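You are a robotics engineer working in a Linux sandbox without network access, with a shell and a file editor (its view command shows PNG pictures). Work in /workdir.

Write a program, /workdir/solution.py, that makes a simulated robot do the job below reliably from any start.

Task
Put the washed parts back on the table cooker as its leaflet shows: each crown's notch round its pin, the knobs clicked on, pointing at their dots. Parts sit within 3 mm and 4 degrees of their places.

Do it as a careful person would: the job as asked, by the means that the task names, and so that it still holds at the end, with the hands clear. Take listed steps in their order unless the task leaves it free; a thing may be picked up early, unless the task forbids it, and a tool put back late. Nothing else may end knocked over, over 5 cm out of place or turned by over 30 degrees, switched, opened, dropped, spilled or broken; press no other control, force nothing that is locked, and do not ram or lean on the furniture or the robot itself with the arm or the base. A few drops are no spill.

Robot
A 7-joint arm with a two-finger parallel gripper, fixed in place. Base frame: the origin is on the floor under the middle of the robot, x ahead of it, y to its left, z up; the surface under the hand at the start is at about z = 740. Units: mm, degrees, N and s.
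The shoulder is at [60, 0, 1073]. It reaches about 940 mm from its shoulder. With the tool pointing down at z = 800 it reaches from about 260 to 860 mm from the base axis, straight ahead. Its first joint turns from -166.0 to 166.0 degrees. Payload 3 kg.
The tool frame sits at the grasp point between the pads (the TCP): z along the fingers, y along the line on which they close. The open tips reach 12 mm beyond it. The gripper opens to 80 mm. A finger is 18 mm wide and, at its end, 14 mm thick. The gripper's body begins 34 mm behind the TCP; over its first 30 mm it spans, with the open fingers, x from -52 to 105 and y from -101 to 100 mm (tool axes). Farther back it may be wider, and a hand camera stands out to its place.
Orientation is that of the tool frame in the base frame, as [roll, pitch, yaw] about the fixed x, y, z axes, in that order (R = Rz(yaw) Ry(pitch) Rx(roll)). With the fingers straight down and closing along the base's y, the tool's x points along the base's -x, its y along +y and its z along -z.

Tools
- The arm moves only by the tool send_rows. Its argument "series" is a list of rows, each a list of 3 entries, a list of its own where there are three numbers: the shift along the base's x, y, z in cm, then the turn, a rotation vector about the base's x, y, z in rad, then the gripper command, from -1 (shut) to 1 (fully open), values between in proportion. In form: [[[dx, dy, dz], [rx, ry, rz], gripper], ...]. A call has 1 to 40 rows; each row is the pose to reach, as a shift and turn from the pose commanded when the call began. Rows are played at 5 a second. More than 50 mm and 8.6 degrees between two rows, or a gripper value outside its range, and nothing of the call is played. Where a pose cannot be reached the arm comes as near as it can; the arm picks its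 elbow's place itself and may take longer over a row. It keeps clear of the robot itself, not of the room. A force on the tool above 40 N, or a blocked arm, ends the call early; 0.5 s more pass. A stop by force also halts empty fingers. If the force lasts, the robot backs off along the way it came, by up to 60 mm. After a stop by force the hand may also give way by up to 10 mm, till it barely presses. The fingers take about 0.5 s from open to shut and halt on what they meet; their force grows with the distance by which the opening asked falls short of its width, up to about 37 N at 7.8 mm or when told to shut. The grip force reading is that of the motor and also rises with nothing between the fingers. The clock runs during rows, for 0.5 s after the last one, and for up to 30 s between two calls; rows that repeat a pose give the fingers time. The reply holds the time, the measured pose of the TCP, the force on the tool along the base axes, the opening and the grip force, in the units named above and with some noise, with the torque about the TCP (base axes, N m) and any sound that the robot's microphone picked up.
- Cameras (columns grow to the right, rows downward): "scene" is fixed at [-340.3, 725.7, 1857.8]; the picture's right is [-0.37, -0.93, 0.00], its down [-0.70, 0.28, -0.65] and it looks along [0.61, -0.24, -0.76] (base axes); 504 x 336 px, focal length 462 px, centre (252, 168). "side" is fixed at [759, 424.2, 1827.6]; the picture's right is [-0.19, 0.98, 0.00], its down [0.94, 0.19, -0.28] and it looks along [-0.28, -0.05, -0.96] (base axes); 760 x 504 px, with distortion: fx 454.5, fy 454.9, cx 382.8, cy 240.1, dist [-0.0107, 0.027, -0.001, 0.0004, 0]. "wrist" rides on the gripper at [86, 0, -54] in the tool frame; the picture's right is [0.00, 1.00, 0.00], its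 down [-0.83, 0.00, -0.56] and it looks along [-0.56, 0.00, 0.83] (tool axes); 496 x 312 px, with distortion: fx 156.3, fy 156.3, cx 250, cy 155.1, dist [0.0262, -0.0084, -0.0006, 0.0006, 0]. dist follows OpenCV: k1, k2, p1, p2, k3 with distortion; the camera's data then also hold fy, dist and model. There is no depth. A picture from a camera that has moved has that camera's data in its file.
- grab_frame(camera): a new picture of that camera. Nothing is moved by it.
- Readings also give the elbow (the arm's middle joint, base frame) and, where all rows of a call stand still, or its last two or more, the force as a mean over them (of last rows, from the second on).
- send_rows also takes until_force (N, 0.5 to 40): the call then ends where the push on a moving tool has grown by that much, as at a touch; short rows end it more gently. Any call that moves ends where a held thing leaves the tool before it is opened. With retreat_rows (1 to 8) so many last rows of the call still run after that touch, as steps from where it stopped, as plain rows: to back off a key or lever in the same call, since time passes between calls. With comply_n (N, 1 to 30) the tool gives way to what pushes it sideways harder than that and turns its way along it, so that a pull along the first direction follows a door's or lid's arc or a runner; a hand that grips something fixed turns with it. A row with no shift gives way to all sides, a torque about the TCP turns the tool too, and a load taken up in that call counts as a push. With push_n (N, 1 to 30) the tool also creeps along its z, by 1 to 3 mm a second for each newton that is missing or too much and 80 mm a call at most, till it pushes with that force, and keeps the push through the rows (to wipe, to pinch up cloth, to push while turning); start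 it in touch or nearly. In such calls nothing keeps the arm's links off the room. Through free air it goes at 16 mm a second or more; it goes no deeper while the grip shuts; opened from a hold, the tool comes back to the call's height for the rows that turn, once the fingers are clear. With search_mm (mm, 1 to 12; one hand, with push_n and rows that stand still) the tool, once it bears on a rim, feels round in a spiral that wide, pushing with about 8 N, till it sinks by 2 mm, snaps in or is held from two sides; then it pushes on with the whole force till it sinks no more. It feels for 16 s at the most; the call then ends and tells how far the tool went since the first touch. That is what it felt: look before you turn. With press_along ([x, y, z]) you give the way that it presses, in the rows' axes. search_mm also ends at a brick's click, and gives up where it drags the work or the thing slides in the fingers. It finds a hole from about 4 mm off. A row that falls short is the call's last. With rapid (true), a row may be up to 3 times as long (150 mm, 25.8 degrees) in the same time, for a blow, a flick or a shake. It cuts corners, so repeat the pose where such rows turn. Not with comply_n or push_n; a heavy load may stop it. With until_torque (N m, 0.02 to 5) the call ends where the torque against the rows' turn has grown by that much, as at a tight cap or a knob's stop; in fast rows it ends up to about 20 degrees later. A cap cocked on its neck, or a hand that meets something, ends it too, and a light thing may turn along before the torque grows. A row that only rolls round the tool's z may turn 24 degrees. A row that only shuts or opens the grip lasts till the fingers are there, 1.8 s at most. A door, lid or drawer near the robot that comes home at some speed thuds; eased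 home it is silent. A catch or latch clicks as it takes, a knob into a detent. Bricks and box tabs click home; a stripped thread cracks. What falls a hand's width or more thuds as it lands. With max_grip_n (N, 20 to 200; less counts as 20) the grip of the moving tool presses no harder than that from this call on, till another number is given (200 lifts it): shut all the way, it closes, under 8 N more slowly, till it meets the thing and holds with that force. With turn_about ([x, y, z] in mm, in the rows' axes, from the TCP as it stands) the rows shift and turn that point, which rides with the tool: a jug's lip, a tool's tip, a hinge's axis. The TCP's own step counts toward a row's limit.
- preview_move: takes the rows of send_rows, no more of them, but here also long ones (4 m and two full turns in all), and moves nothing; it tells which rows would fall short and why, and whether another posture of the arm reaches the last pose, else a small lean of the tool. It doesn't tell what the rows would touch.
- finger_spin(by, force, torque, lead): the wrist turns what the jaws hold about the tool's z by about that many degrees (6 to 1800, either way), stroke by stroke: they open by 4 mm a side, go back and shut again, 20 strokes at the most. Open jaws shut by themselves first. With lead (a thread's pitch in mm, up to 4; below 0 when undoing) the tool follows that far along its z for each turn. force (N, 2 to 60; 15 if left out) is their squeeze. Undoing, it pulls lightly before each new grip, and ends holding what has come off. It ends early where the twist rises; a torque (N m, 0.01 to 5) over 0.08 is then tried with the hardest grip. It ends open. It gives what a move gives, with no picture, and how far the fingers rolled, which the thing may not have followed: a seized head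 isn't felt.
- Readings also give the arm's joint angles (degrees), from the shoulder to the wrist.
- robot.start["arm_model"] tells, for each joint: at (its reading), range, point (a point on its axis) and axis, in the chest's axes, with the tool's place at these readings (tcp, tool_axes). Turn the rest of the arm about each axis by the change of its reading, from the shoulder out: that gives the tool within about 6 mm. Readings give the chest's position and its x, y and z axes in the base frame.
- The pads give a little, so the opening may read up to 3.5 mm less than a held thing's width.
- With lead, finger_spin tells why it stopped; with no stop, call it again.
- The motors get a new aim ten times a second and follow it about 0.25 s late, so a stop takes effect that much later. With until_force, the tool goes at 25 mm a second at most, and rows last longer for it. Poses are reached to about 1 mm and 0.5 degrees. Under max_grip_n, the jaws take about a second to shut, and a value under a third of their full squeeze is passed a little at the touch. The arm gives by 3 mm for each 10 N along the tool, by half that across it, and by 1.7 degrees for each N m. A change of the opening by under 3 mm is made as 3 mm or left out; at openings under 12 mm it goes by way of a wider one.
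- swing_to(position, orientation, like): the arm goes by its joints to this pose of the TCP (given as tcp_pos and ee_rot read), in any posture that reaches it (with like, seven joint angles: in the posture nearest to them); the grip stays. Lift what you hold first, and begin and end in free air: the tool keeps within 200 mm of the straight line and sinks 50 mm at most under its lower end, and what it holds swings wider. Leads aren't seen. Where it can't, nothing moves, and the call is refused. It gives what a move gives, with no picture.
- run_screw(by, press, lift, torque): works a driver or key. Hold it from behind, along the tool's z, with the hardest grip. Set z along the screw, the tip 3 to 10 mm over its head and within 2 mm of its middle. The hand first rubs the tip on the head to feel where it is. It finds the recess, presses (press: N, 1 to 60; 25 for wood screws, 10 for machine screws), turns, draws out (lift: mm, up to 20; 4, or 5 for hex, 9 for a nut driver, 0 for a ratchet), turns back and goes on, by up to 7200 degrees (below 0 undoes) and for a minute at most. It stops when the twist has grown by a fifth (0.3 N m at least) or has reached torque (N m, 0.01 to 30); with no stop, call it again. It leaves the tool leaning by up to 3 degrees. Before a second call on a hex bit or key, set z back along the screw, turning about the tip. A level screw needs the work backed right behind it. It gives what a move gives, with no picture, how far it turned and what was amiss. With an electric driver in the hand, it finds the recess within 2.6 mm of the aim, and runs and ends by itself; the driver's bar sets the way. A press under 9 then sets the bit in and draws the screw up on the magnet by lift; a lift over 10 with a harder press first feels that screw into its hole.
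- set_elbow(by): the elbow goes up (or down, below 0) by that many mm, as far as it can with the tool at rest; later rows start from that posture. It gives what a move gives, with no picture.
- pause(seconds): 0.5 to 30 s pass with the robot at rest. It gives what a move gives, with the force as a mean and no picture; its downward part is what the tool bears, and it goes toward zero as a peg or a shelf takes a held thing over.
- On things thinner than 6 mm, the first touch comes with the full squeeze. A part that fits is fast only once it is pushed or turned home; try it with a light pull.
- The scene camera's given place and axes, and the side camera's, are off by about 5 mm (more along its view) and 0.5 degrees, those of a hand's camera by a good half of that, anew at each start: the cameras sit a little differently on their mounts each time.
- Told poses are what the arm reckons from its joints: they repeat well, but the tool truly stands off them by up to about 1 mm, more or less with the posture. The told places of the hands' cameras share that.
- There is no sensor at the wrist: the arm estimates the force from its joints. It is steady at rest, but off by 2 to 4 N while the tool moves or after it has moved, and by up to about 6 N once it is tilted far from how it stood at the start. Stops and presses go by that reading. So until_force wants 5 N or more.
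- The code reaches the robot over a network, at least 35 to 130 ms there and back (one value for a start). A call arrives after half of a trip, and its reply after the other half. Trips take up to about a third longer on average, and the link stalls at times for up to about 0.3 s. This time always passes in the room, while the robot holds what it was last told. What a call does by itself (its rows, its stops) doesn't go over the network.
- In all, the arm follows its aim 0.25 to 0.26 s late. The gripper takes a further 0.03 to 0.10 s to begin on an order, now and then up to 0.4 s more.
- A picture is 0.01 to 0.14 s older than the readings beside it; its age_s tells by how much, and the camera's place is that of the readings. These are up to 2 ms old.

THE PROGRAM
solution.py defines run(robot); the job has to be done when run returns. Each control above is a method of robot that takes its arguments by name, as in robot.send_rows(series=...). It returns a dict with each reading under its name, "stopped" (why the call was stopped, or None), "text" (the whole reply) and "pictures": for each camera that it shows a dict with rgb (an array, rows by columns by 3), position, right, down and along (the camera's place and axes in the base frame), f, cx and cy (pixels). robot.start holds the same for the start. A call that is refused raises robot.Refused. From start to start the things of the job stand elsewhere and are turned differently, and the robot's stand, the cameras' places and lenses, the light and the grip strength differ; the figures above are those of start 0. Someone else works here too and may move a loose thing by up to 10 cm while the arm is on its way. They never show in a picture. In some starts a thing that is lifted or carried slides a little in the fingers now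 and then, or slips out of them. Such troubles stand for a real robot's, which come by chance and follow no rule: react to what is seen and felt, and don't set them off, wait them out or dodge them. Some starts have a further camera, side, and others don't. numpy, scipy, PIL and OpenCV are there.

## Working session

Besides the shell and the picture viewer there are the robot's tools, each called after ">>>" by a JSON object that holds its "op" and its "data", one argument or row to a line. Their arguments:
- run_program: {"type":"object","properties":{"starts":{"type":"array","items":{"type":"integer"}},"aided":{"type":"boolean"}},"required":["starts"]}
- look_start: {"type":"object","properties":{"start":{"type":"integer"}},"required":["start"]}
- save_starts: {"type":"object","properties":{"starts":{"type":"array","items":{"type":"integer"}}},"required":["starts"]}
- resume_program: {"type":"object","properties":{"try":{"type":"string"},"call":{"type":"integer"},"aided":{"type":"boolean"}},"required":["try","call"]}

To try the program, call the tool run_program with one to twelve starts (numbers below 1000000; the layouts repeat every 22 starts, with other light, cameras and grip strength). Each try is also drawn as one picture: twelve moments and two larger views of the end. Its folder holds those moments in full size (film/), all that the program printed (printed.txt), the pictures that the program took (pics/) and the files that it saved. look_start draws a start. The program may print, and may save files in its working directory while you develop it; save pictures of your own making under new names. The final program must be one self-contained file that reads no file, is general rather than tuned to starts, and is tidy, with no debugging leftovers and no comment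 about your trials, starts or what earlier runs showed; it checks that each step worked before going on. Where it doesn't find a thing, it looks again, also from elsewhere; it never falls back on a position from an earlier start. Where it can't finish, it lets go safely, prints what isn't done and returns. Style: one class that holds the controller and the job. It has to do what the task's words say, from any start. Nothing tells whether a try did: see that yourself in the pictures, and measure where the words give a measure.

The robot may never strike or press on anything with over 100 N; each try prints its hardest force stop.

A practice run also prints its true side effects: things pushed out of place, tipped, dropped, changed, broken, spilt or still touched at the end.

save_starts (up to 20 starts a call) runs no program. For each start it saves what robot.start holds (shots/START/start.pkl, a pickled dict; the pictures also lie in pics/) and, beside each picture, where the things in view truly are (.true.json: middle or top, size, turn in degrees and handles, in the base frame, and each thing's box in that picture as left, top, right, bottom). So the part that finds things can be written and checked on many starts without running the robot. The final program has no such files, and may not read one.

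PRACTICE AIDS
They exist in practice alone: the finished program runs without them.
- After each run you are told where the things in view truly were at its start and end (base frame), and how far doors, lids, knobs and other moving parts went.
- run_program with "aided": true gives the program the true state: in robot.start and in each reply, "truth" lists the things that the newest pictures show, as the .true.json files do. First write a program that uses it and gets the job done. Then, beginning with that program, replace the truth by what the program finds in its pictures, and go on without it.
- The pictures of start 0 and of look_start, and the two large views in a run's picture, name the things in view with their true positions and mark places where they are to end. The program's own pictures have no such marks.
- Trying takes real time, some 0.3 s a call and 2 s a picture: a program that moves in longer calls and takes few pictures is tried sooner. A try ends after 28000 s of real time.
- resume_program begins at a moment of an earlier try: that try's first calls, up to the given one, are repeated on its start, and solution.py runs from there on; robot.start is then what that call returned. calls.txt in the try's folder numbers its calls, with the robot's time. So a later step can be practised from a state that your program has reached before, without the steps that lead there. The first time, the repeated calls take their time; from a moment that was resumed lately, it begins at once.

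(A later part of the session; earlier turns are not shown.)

View /workdir/runs/047_start403/film.png

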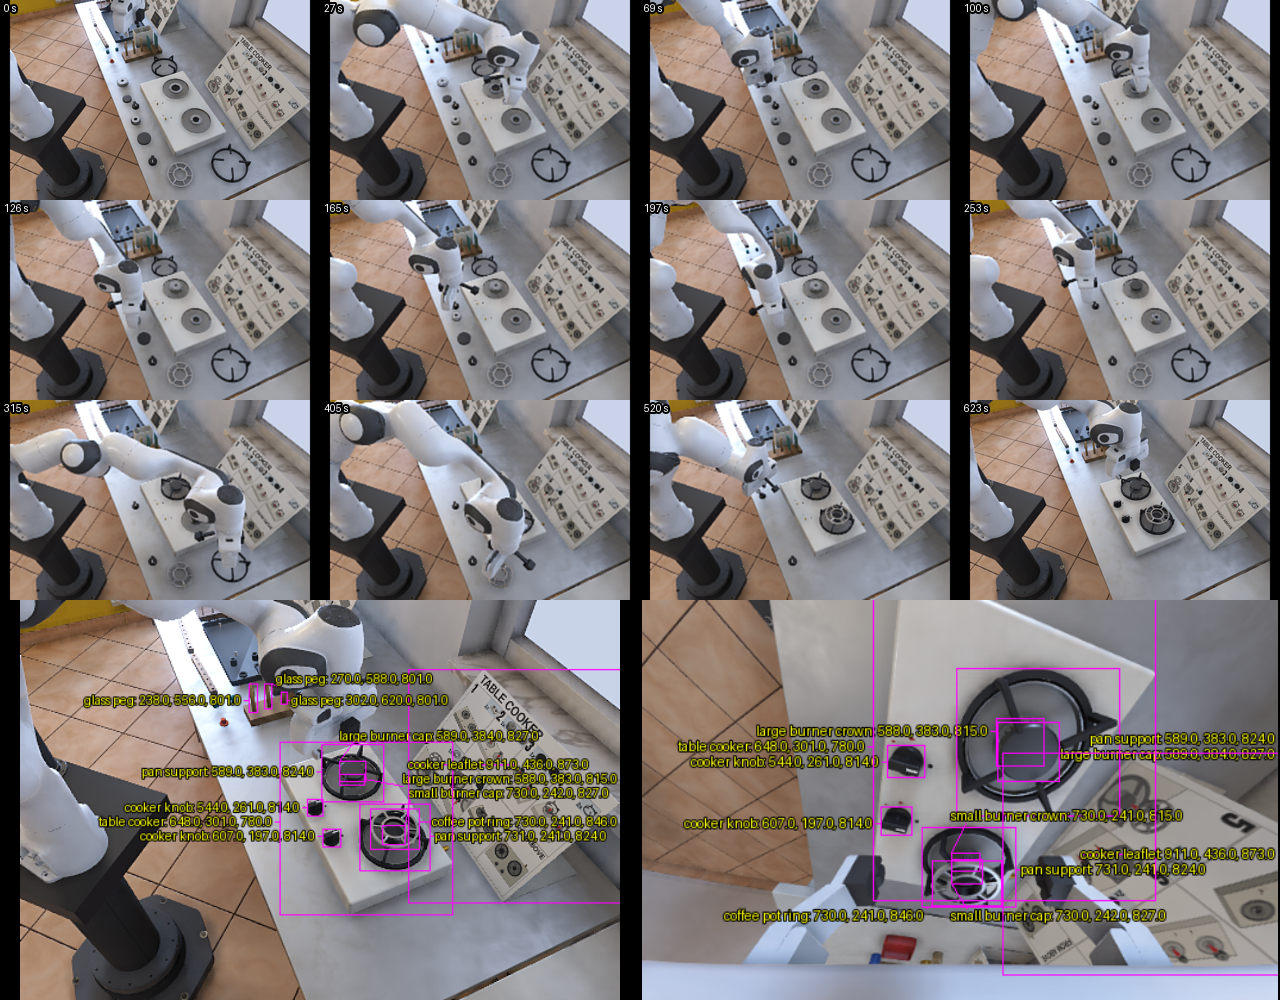

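>>> {"op": "run_program", "data": {
  "starts": [412,413,414,415,416,417,418,419,420,421]
}}

```text
start 412: the program ran to its end; ended at 486 s after 234 calls; force stops 0; side effects: none; picture: runs/048_start412/film.png
truly, at the start (base frame, mm): large burner crown middle [254.0, 611.0, 752.0], turned -29.0 degrees; large burner cap middle [495.0, 312.0, 745.0], turned -72.0 degrees; pan support middle [360.0, 754.0, 762.0], turned -58.0 degrees; small burner crown middle [384.0, 434.0, 752.0], turned 102.0 degrees; small burner cap middle [263.0, 467.0, 745.0], turned 95.0 degrees; pan support middle [852.0, 338.0, 762.0], turned 173.0 degrees; coffee pot ring middle [692.0, 181.0, 746.0], turned 20.0 degrees; cooker knob middle [327.0, 513.0, 752.0], turned 66.0 degrees; cooker knob middle [581.0, 252.0, 752.0], turned -99.0 degrees
truly, at the end (base frame, mm): large burner crown middle [518.0, 595.0, 815.0], turned -45.0 degrees; large burner cap middle [518.0, 595.0, 827.0], turned -73.0 degrees; pan support middle [517.0, 595.0, 824.0], turned -45.0 degrees; small burner crown middle [659.0, 454.0, 815.0], turned -44.0 degrees; small burner cap middle [660.0, 454.0, 827.0], turned 95.0 degrees; pan support middle [659.0, 454.0, 824.0], turned 135.0 degrees; coffee pot ring middle [659.0, 454.0, 846.0], turned 15.0 degrees; cooker knob middle [473.0, 473.0, 814.0], turned -45.0 degrees; cooker knob middle [536.0, 409.0, 814.0], turned -45.0 degrees; table cooker middle [577.0, 513.0, 780.0], turned -45.0 degrees; cooker leaflet middle [795.0, 728.0, 873.0], turned -47.0 degrees; glass peg middle [199.0, 800.0, 801.0], turned 135.0 degrees; glass peg middle [231.0, 832.0, 801.0], turned 135.0 degrees; glass peg middle [168.0,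 769.0, 801.0], turned 135.0 degrees; divider middle [262.0, 863.0, 800.0], turned -45.0 degrees; divider middle [294.0, 895.0, 800.0], turned -45.0 degrees
All parts are in their places.

start 413: the program ran to its end; ended at 493 s after 238 calls; force stops 0; side effects: none; picture: runs/048_start413/film.png
truly, at the start (base frame, mm): large burner crown middle [267.0, 609.0, 752.0], turned -102.0 degrees; large burner cap middle [561.0, 161.0, 745.0], turned -111.0 degrees; pan support middle [408.0, 737.0, 762.0], turned -146.0 degrees; small burner crown middle [474.0, 282.0, 752.0], turned -126.0 degrees; small burner cap middle [276.0, 462.0, 745.0], turned -140.0 degrees; pan support middle [863.0, 274.0, 762.0], turned 126.0 degrees; coffee pot ring middle [695.0, 65.0, 746.0], turned 47.0 degrees; cooker knob middle [400.0, 322.0, 752.0], turned -156.0 degrees; cooker knob middle [740.0, 216.0, 752.0], turned -156.0 degrees
truly, at the end (base frame, mm): large burner crown middle [518.0, 524.0, 815.0], turned -45.0 degrees; large burner cap middle [518.0, 523.0, 827.0], turned -111.0 degrees; pan support middle [518.0, 524.0, 824.0], turned -135.0 degrees; small burner crown middle [660.0, 383.0, 815.0], turned -46.0 degrees; small burner cap middle [660.0, 383.0, 827.0], turned -140.0 degrees; pan support middle [660.0, 382.0, 824.0], turned 135.0 degrees; coffee pot ring middle [660.0, 382.0, 846.0], turned 15.0 degrees; cooker knob middle [473.0, 401.0, 814.0], turned -45.0 degrees; cooker knob middle [537.0, 338.0, 814.0], turned -45.0 degrees; table cooker middle [577.0, 442.0, 780.0], turned -45.0 degrees; cooker leaflet middle [833.0, 618.0, 873.0], turned -45.0 degrees; glass peg middle [199.0, 730.0, 801.0], turned 135.0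 degrees; glass peg middle [231.0, 762.0, 801.0], turned 135.0 degrees; glass peg middle [168.0, 698.0, 801.0], turned 135.0 degrees; divider middle [262.0, 792.0, 800.0], turned -45.0 degrees; divider middle [294.0, 824.0, 800.0], turned -45.0 degrees
All parts are in their places.

start 414: the program ran to its end; ended at 457 s after 226 calls; force stops 0; side effects: none; picture: runs/048_start414/film.png
truly, at the start (base frame, mm): large burner crown middle [317.0, 382.0, 752.0], turned 121.0 degrees; large burner cap middle [822.0, 53.0, 745.0], turned 97.0 degrees; pan support middle [434.0, 529.0, 762.0], turned -166.0 degrees; small burner crown middle [479.0, 183.0, 752.0], turned 67.0 degrees; small burner cap middle [356.0, 283.0, 745.0], turned 151.0 degrees; pan support middle [929.0, 136.0, 762.0], turned 135.0 degrees; coffee pot ring middle [730.0, -44.0, 746.0], turned 139.0 degrees; cooker knob middle [438.0, 260.0, 752.0], turned -137.0 degrees; cooker knob middle [588.0, 63.0, 752.0], turned -13.0 degrees
truly, at the end (base frame, mm): large burner crown middle [588.0, 383.0, 815.0], turned -44.0 degrees; large burner cap middle [588.0, 383.0, 827.0], turned 147.0 degrees; pan support middle [588.0, 384.0, 824.0], turned -135.0 degrees; small burner crown middle [730.0, 242.0, 815.0], turned -45.0 degrees; small burner cap middle [730.0, 242.0, 827.0], turned 151.0 degrees; pan support middle [730.0, 242.0, 824.0], turned 135.0 degrees; coffee pot ring middle [730.0, 242.0, 846.0], turned 135.0 degrees; cooker knob middle [544.0, 261.0, 814.0], turned -45.0 degrees; cooker knob middle [607.0, 197.0, 814.0], turned -45.0 degrees; table cooker middle [648.0, 301.0, 780.0], turned -45.0 degrees; cooker leaflet middle [785.0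, 576.0, 873.0], turned -41.0 degrees; glass peg middle [270.0, 588.0, 801.0], turned 135.0 degrees; glass peg middle [302.0, 620.0, 801.0], turned 135.0 degrees; glass peg middle [238.0, 556.0, 801.0], turned 135.0 degrees; divider middle [333.0, 651.0, 800.0], turned -45.0 degrees; divider middle [365.0, 683.0, 800.0], turned -45.0 degrees
large cap: it isn't where it was
All parts are in their places.

start 415: the program ran to its end; ended at 424 s after 220 calls; force stops 0; side effects: none; picture: runs/048_start415/film.png
truly, at the start (base frame, mm): large burner crown middle [628.0, 317.0, 752.0], turned 135.0 degrees; large burner cap middle [563.0, -102.0, 745.0], turned 71.0 degrees; pan support middle [793.0, 248.0, 762.0], turned -3.0 degrees; small burner crown middle [600.0, 77.0, 752.0], turned 90.0 degrees; small burner cap middle [573.0, 164.0, 745.0], turned 99.0 degrees; pan support middle [838.0, -356.0, 762.0], turned -96.0 degrees; coffee pot ring middle [588.0, -347.0, 746.0], turned -124.0 degrees; cooker knob middle [595.0, -12.0, 752.0], turned -5.0 degrees; cooker knob middle [554.0, -197.0, 752.0], turned -74.0 degrees; table cooker middle [771.0, -45.0, 780.0], turned -90.0 degrees
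truly, at the end (base frame, mm): large burner crown middle [787.0, 55.0, 815.0], turned -90.0 degrees; large burner cap middle [787.0, 55.0, 827.0], turned 71.0 degrees; pan support middle [787.0, 55.0, 824.0], turned 0.0 degrees; small burner crown middle [788.0, -144.0, 815.0], turned -91.0 degrees; small burner cap middle [788.0, -145.0, 827.0], turned 100.0 degrees; pan support middle [789.0, -145.0, 824.0], turned -90.0 degrees; coffee pot ring middle [788.0, -145.0, 846.0], turned -150.0 degrees; cooker knob middle [669.0, 0.0, 814.0], turned -90.0 degrees; cooker knob middle [669.0, -90.0, 814.0], turned -90.0 degrees; table cooker middle [771.0, -45.0, 780.0], turned -90.0 degrees; cooker leaflet middle [1040.0, -19.0, 873.0], turned -96.0 degrees; glass peg middle [707.0, 425.0, 801.0], turned 90.0 degrees; glass peg middle [752.0, 425.0, 801.0], turned 90.0 degrees; glass peg middle [662.0, 425.0, 801.0], turned 90.0 degrees; divider middle [796.0, 425.0, 800.0], turned -90.0 degrees; divider middle [841.0, 425.0, 800.0], turned -90.0 degrees
All parts are in their places.

start 416: the program ran to its end; ended at 784 s after 313 calls; force stops 0; side effects: none; picture: runs/048_start416/film.png
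truly, at the start (base frame, mm): large burner crown middle [209.0, 565.0, 752.0], turned 103.0 degrees; large burner cap middle [500.0, 170.0, 745.0], turned -119.0 degrees; pan support middle [291.0, 678.0, 762.0], turned -137.0 degrees; small burner crown middle [374.0, 296.0, 752.0], turned 177.0 degrees; small burner cap middle [193.0, 433.0, 745.0], turned 144.0 degrees; pan support middle [858.0, 348.0, 762.0], turned 52.0 degrees; coffee pot ring middle [721.0, 236.0, 746.0], turned -169.0 degrees; cooker knob middle [243.0, 373.0, 752.0], turned 96.0 degrees; cooker knob middle [613.0, 117.0, 752.0], turned 114.0 degrees
truly, at the end (base frame, mm): large burner crown middle [447.0, 525.0, 815.0], turned -45.0 degrees; large burner cap middle [447.0, 525.0, 827.0], turned -119.0 degrees; pan support middle [447.0, 525.0, 824.0], turned -135.0 degrees; small burner crown middle [588.0, 384.0, 815.0], turned -45.0 degrees; small burner cap middle [589.0, 384.0, 827.0], turned 144.0 degrees; pan support middle [589.0, 383.0, 824.0], turned 45.0 degrees; coffee pot ring middle [589.0, 382.0, 846.0], turned -105.0 degrees; cooker knob middle [402.0, 402.0, 814.0], turned -45.0 degrees; cooker knob middle [466.0, 339.0, 814.0], turned -45.0 degrees; table cooker middle [506.0, 443.0, 780.0], turned -45.0 degrees; cooker leaflet middle [635.0, 687.0, 873.0], turned -47.0 degrees; glass peg middle [129.0, 730.0, 801.0], turned 135.0 degrees; glass peg middle [161.0, 762.0, 801.0], turned 135.0 degrees; glass peg middle [97.0, 698.0, 801.0], turned 135.0 degrees; divider middle [191.0, 792.0, 800.0], turned -45.0 degrees; divider middle [223.0, 824.0, 800.0], turned -45.0 degrees
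right pan support: it slipped in the fingers
left knob: it slipped in the fingers
right knob: it slipped in the fingers
All parts are in their places.

start 417: the program ran to its end; ended at 492 s after 249 calls; force stops 0; side effects: none; picture: runs/048_start417/film.png
truly, at the start (base frame, mm): large burner crown middle [191.0, 497.0, 752.0], turned -24.0 degrees; large burner cap middle [332.0, 156.0, 745.0], turned 138.0 degrees; pan support middle [355.0, 728.0, 762.0], turned 132.0 degrees; small burner crown middle [293.0, 242.0, 752.0], turned -17.0 degrees; small burner cap middle [90.0, 397.0, 745.0], turned 138.0 degrees; pan support middle [790.0, 266.0, 762.0], turned 62.0 degrees; coffee pot ring middle [565.0, 86.0, 746.0], turned 81.0 degrees; cooker knob middle [210.0, 318.0, 752.0], turned 170.0 degrees; cooker knob middle [428.0, 70.0, 752.0], turned 139.0 degrees; table cooker middle [436.0, 372.0, 780.0], turned -45.0 degrees; cooker leaflet middle [629.0, 559.0, 873.0], turned -49.0 degrees
truly, at the end (base frame, mm): large burner crown middle [376.0, 453.0, 815.0], turned -45.0 degrees; large burner cap middle [376.0, 454.0, 827.0], turned -172.0 degrees; pan support middle [377.0, 454.0, 824.0], turned 135.0 degrees; small burner crown middle [518.0, 313.0, 815.0], turned -44.0 degrees; small burner cap middle [518.0, 312.0, 827.0], turned 138.0 degrees; pan support middle [518.0, 313.0, 824.0], turned 45.0 degrees; coffee pot ring middle [518.0, 312.0, 846.0], turned 135.0 degrees; cooker knob middle [332.0, 332.0, 814.0], turned -45.0 degrees; cooker knob middle [395.0, 268.0, 814.0], turned -45.0 degrees; table cooker middle [436.0, 372.0, 780.0], turned -45.0 degrees; cooker leaflet middle [629.0, 559.0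, 873.0], turned -49.0 degrees; glass peg middle [58.0, 659.0, 801.0], turned 135.0 degrees; glass peg middle [90.0, 691.0, 801.0], turned 135.0 degrees; divider middle [121.0, 722.0, 800.0], turned -45.0 degrees; glass peg middle [26.0, 627.0, 801.0], turned 135.0 degrees; divider middle [153.0, 754.0, 800.0], turned -45.0 degrees
large cap: it slipped in the fingers
All parts are in their places.

start 418: the program ran to its end; ended at 468 s after 235 calls; force stops 0; side effects: none; picture: runs/048_start418/film.png
truly, at the start (base frame, mm): large burner crown middle [268.0, 581.0, 752.0], turned -44.0 degrees; large burner cap middle [481.0, 241.0, 745.0], turned -13.0 degrees; pan support middle [432.0, 749.0, 762.0], turned -126.0 degrees; small burner crown middle [406.0, 319.0, 752.0], turned -169.0 degrees; small burner cap middle [262.0, 434.0, 745.0], turned 140.0 degrees; pan support middle [829.0, 251.0, 762.0], turned 138.0 degrees; coffee pot ring middle [708.0, 131.0, 746.0], turned 119.0 degrees; cooker knob middle [333.0, 411.0, 752.0], turned -162.0 degrees; cooker knob middle [567.0, 190.0, 752.0], turned -164.0 degrees; table cooker middle [577.0, 443.0, 780.0], turned -45.0 degrees
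truly, at the end (base frame, mm): large burner crown middle [518.0, 524.0, 815.0], turned -45.0 degrees; large burner cap middle [518.0, 524.0, 827.0], turned -12.0 degrees; pan support middle [518.0, 524.0, 824.0], turned -135.0 degrees; small burner crown middle [659.0, 383.0, 815.0], turned -45.0 degrees; small burner cap middle [659.0, 383.0, 827.0], turned 140.0 degrees; pan support middle [658.0, 384.0, 824.0], turned 135.0 degrees; coffee pot ring middle [659.0, 383.0, 846.0], turned 75.0 degrees; cooker knob middle [473.0, 402.0, 814.0], turned -45.0 degrees; cooker knob middle [536.0, 338.0, 814.0], turned -45.0 degrees; table cooker middle [577.0, 442.0, 780.0], turned -45.0 degrees; cooker leaflet middle [821.0, 630.0, 873.0], turned -47.0 degrees; glass peg middle [199.0, 730.0, 801.0], turned 135.0 degrees; glass peg middle [231.0, 762.0, 801.0], turned 135.0 degrees; glass peg middle [168.0, 698.0, 801.0], turned 135.0 degrees; divider middle [262.0, 792.0, 800.0], turned -45.0 degrees; divider middle [294.0, 824.0, 800.0], turned -45.0 degrees
All parts are in their places.

start 419: the program ran to its end; ended at 642 s after 301 calls; force stops 0; side effects: none; picture: runs/048_start419/film.png
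truly, at the start (base frame, mm): large burner crown middle [342.0, 477.0, 752.0], turned -31.0 degrees; large burner cap middle [586.0, 238.0, 745.0], turned 55.0 degrees; pan support middle [470.0, 648.0, 762.0], turned 168.0 degrees; small burner crown middle [505.0, 283.0, 752.0], turned 179.0 degrees; small burner cap middle [391.0, 399.0, 745.0], turned -114.0 degrees; pan support middle [912.0, 229.0, 762.0], turned -46.0 degrees; coffee pot ring middle [794.0, 68.0, 746.0], turned -74.0 degrees; cooker knob middle [454.0, 357.0, 752.0], turned 56.0 degrees; cooker knob middle [655.0, 145.0, 752.0], turned -171.0 degrees
truly, at the end (base frame, mm): large burner crown middle [624.0, 489.0, 815.0], turned -45.0 degrees; large burner cap middle [624.0, 489.0, 827.0], turned 53.0 degrees; pan support middle [624.0, 489.0, 824.0], turned 135.0 degrees; small burner crown middle [765.0, 348.0, 815.0], turned -44.0 degrees; small burner cap middle [766.0, 348.0, 827.0], turned -115.0 degrees; pan support middle [765.0, 348.0, 824.0], turned 135.0 degrees; coffee pot ring middle [766.0, 348.0, 846.0], turned -105.0 degrees; cooker knob middle [579.0, 367.0, 814.0], turned -46.0 degrees; cooker knob middle [643.0, 303.0, 814.0], turned -45.0 degrees; table cooker middle [683.0, 407.0, 780.0], turned -45.0 degrees; cooker leaflet middle [848.0, 651.0, 873.0], turned -40.0 degrees; glass peg middle [305.0, 694.0, 801.0], turned 135.0 degrees; glass peg middle [337.0, 726.0, 801.0], turned 135.0 degrees; glass peg middle [274.0, 663.0, 801.0], turned 135.0 degrees; divider middle [368.0, 757.0, 800.0], turned -45.0 degrees; divider middle [400.0, 789.0, 800.0], turned -45.0 degrees
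large cap: it slipped in the fingers
small cap: it slipped in the fingers
All parts are in their places.

start 420: the program ran to its end; ended at 450 s after 229 calls; force stops 0; side effects: none; picture: runs/048_start420/film.png
truly, at the start (base frame, mm): large burner crown middle [183.0, 592.0, 752.0], turned 59.0 degrees; large burner cap middle [503.0, 307.0, 745.0], turned -107.0 degrees; pan support middle [283.0, 683.0, 762.0], turned -46.0 degrees; small burner crown middle [433.0, 372.0, 752.0], turned -92.0 degrees; small burner cap middle [271.0, 498.0, 745.0], turned -120.0 degrees; pan support middle [882.0, 339.0, 762.0], turned -72.0 degrees; coffee pot ring middle [718.0, 218.0, 746.0], turned 91.0 degrees; cooker knob middle [403.0, 453.0, 752.0], turned 41.0 degrees; cooker knob middle [569.0, 194.0, 752.0], turned -46.0 degrees; table cooker middle [577.0, 513.0, 780.0], turned -45.0 degrees
truly, at the end (base frame, mm): large burner crown middle [518.0, 596.0, 815.0], turned -44.0 degrees; large burner cap middle [518.0, 596.0, 827.0], turned -107.0 degrees; pan support middle [518.0, 595.0, 824.0], turned -45.0 degrees; small burner crown middle [659.0, 454.0, 815.0], turned -45.0 degrees; small burner cap middle [659.0, 454.0, 827.0], turned -121.0 degrees; pan support middle [659.0, 454.0, 824.0], turned -45.0 degrees; coffee pot ring middle [659.0, 454.0, 846.0], turned 135.0 degrees; cooker knob middle [473.0, 473.0, 814.0], turned -45.0 degrees; cooker knob middle [537.0, 409.0, 814.0], turned -45.0 degrees; table cooker middle [577.0, 513.0, 780.0], turned -45.0 degrees; cooker leaflet middle [758.0, 749.0, 873.0], turned -44.0 degrees; glass peg middle [199.0, 800.0, 801.0], turned 135.0 degrees; glass peg middle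 [231.0, 832.0, 801.0], turned 135.0 degrees; glass peg middle [168.0, 769.0, 801.0], turned 135.0 degrees; divider middle [262.0, 863.0, 800.0], turned -45.0 degrees; divider middle [294.0, 895.0, 800.0], turned -45.0 degrees
All parts are in their places.

start 421: the program ran to its end; ended at 482 s after 236 calls; force stops 0; side effects: none; picture: runs/048_start421/film.png
truly, at the start (base frame, mm): large burner crown middle [162.0, 565.0, 752.0], turned -43.0 degrees; large burner cap middle [452.0, 195.0, 745.0], turned 119.0 degrees; pan support middle [366.0, 688.0, 762.0], turned 161.0 degrees; small burner crown middle [376.0, 259.0, 752.0], turned 37.0 degrees; small burner cap middle [260.0, 353.0, 745.0], turned -19.0 degrees; pan support middle [819.0, 199.0, 762.0], turned -71.0 degrees; coffee pot ring middle [644.0, 36.0, 746.0], turned -41.0 degrees; cooker knob middle [369.0, 344.0, 752.0], turned 127.0 degrees; cooker knob middle [561.0, 141.0, 752.0], turned 136.0 degrees; glass peg middle [132.0, 663.0, 801.0], turned 135.0 degrees; drain stopper middle [65.0, 602.0, 752.0], turned 135.0 degrees; glass peg middle [164.0, 694.0, 801.0], turned 135.0 degrees; peg tip middle [1.0, 666.0, 750.0], turned 135.0 degrees; glass peg middle [196.0, 726.0, 801.0], turned 135.0 degrees; peg tip middle [41.0, 706.0, 750.0], turned 135.0 degrees; peg block middle [196.0, 726.0, 753.0], turned -45.0 degrees
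truly, at the end (base frame, mm): large burner crown middle [483.0, 490.0, 815.0], turned -45.0 degrees; large burner cap middle [482.0, 490.0, 827.0], turned 119.0 degrees; pan support middle [483.0, 489.0, 824.0], turned 135.0 degrees; small burner crown middle [624.0, 348.0, 815.0], turned -45.0 degrees; small burner cap middle [624.0, 348.0, 827.0], turned -19.0 degrees; pan support middle [624.0, 349.0, 824.0], turned -45.0 degrees; coffee pot ring middle [624.0, 349.0, 846.0], turned -45.0 degrees; cooker knob middle [438.0, 367.0, 814.0], turned -45.0 degrees; cooker knob middle [501.0, 303.0, 814.0], turned -45.0 degrees; table cooker middle [542.0, 407.0, 780.0], turned -45.0 degrees; cooker leaflet middle [799.0, 574.0, 873.0], turned -43.0 degrees; glass peg middle [164.0, 694.0, 801.0], turned 135.0 degrees; glass peg middle [196.0, 726.0, 801.0], turned 135.0 degrees; glass peg middle [132.0, 663.0, 801.0], turned 135.0 degrees; divider middle [227.0, 757.0, 800.0], turned -45.0 degrees; divider middle [259.0, 789.0, 800.0], turned -45.0 degrees
left pan support: it slipped in the fingers
All parts are in their places.
```

```bash
cd /workdir && md5sum solution.py runs/047_start400/solution.py runs/048_start421/solution.py; cat runs/047_*/printed.txt runs/048_*/printed.txt | sed 's/.*: //' | sort | uniq -c; grep -l slipped runs/047_*/printed.txt runs/048_*/printed.txt | wc -l; head -5 runs/048_start416/calls.txt | cut -c1-200
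```

```text
a508b96c2cc3deda13f27b42e950456b  solution.py
a508b96c2cc3deda13f27b42e950456b  runs/047_start400/solution.py
a508b96c2cc3deda13f27b42e950456b  runs/048_start421/solution.py
     22 All parts are in their places.
      4 it isn't where it was
     13 it slipped in the fingers
8
1 6.4 s send_rows
2 6.5 s grab_frame
3 10.4 s send_rows
4 10.6 s grab_frame
5 14.6 s send_rows
```

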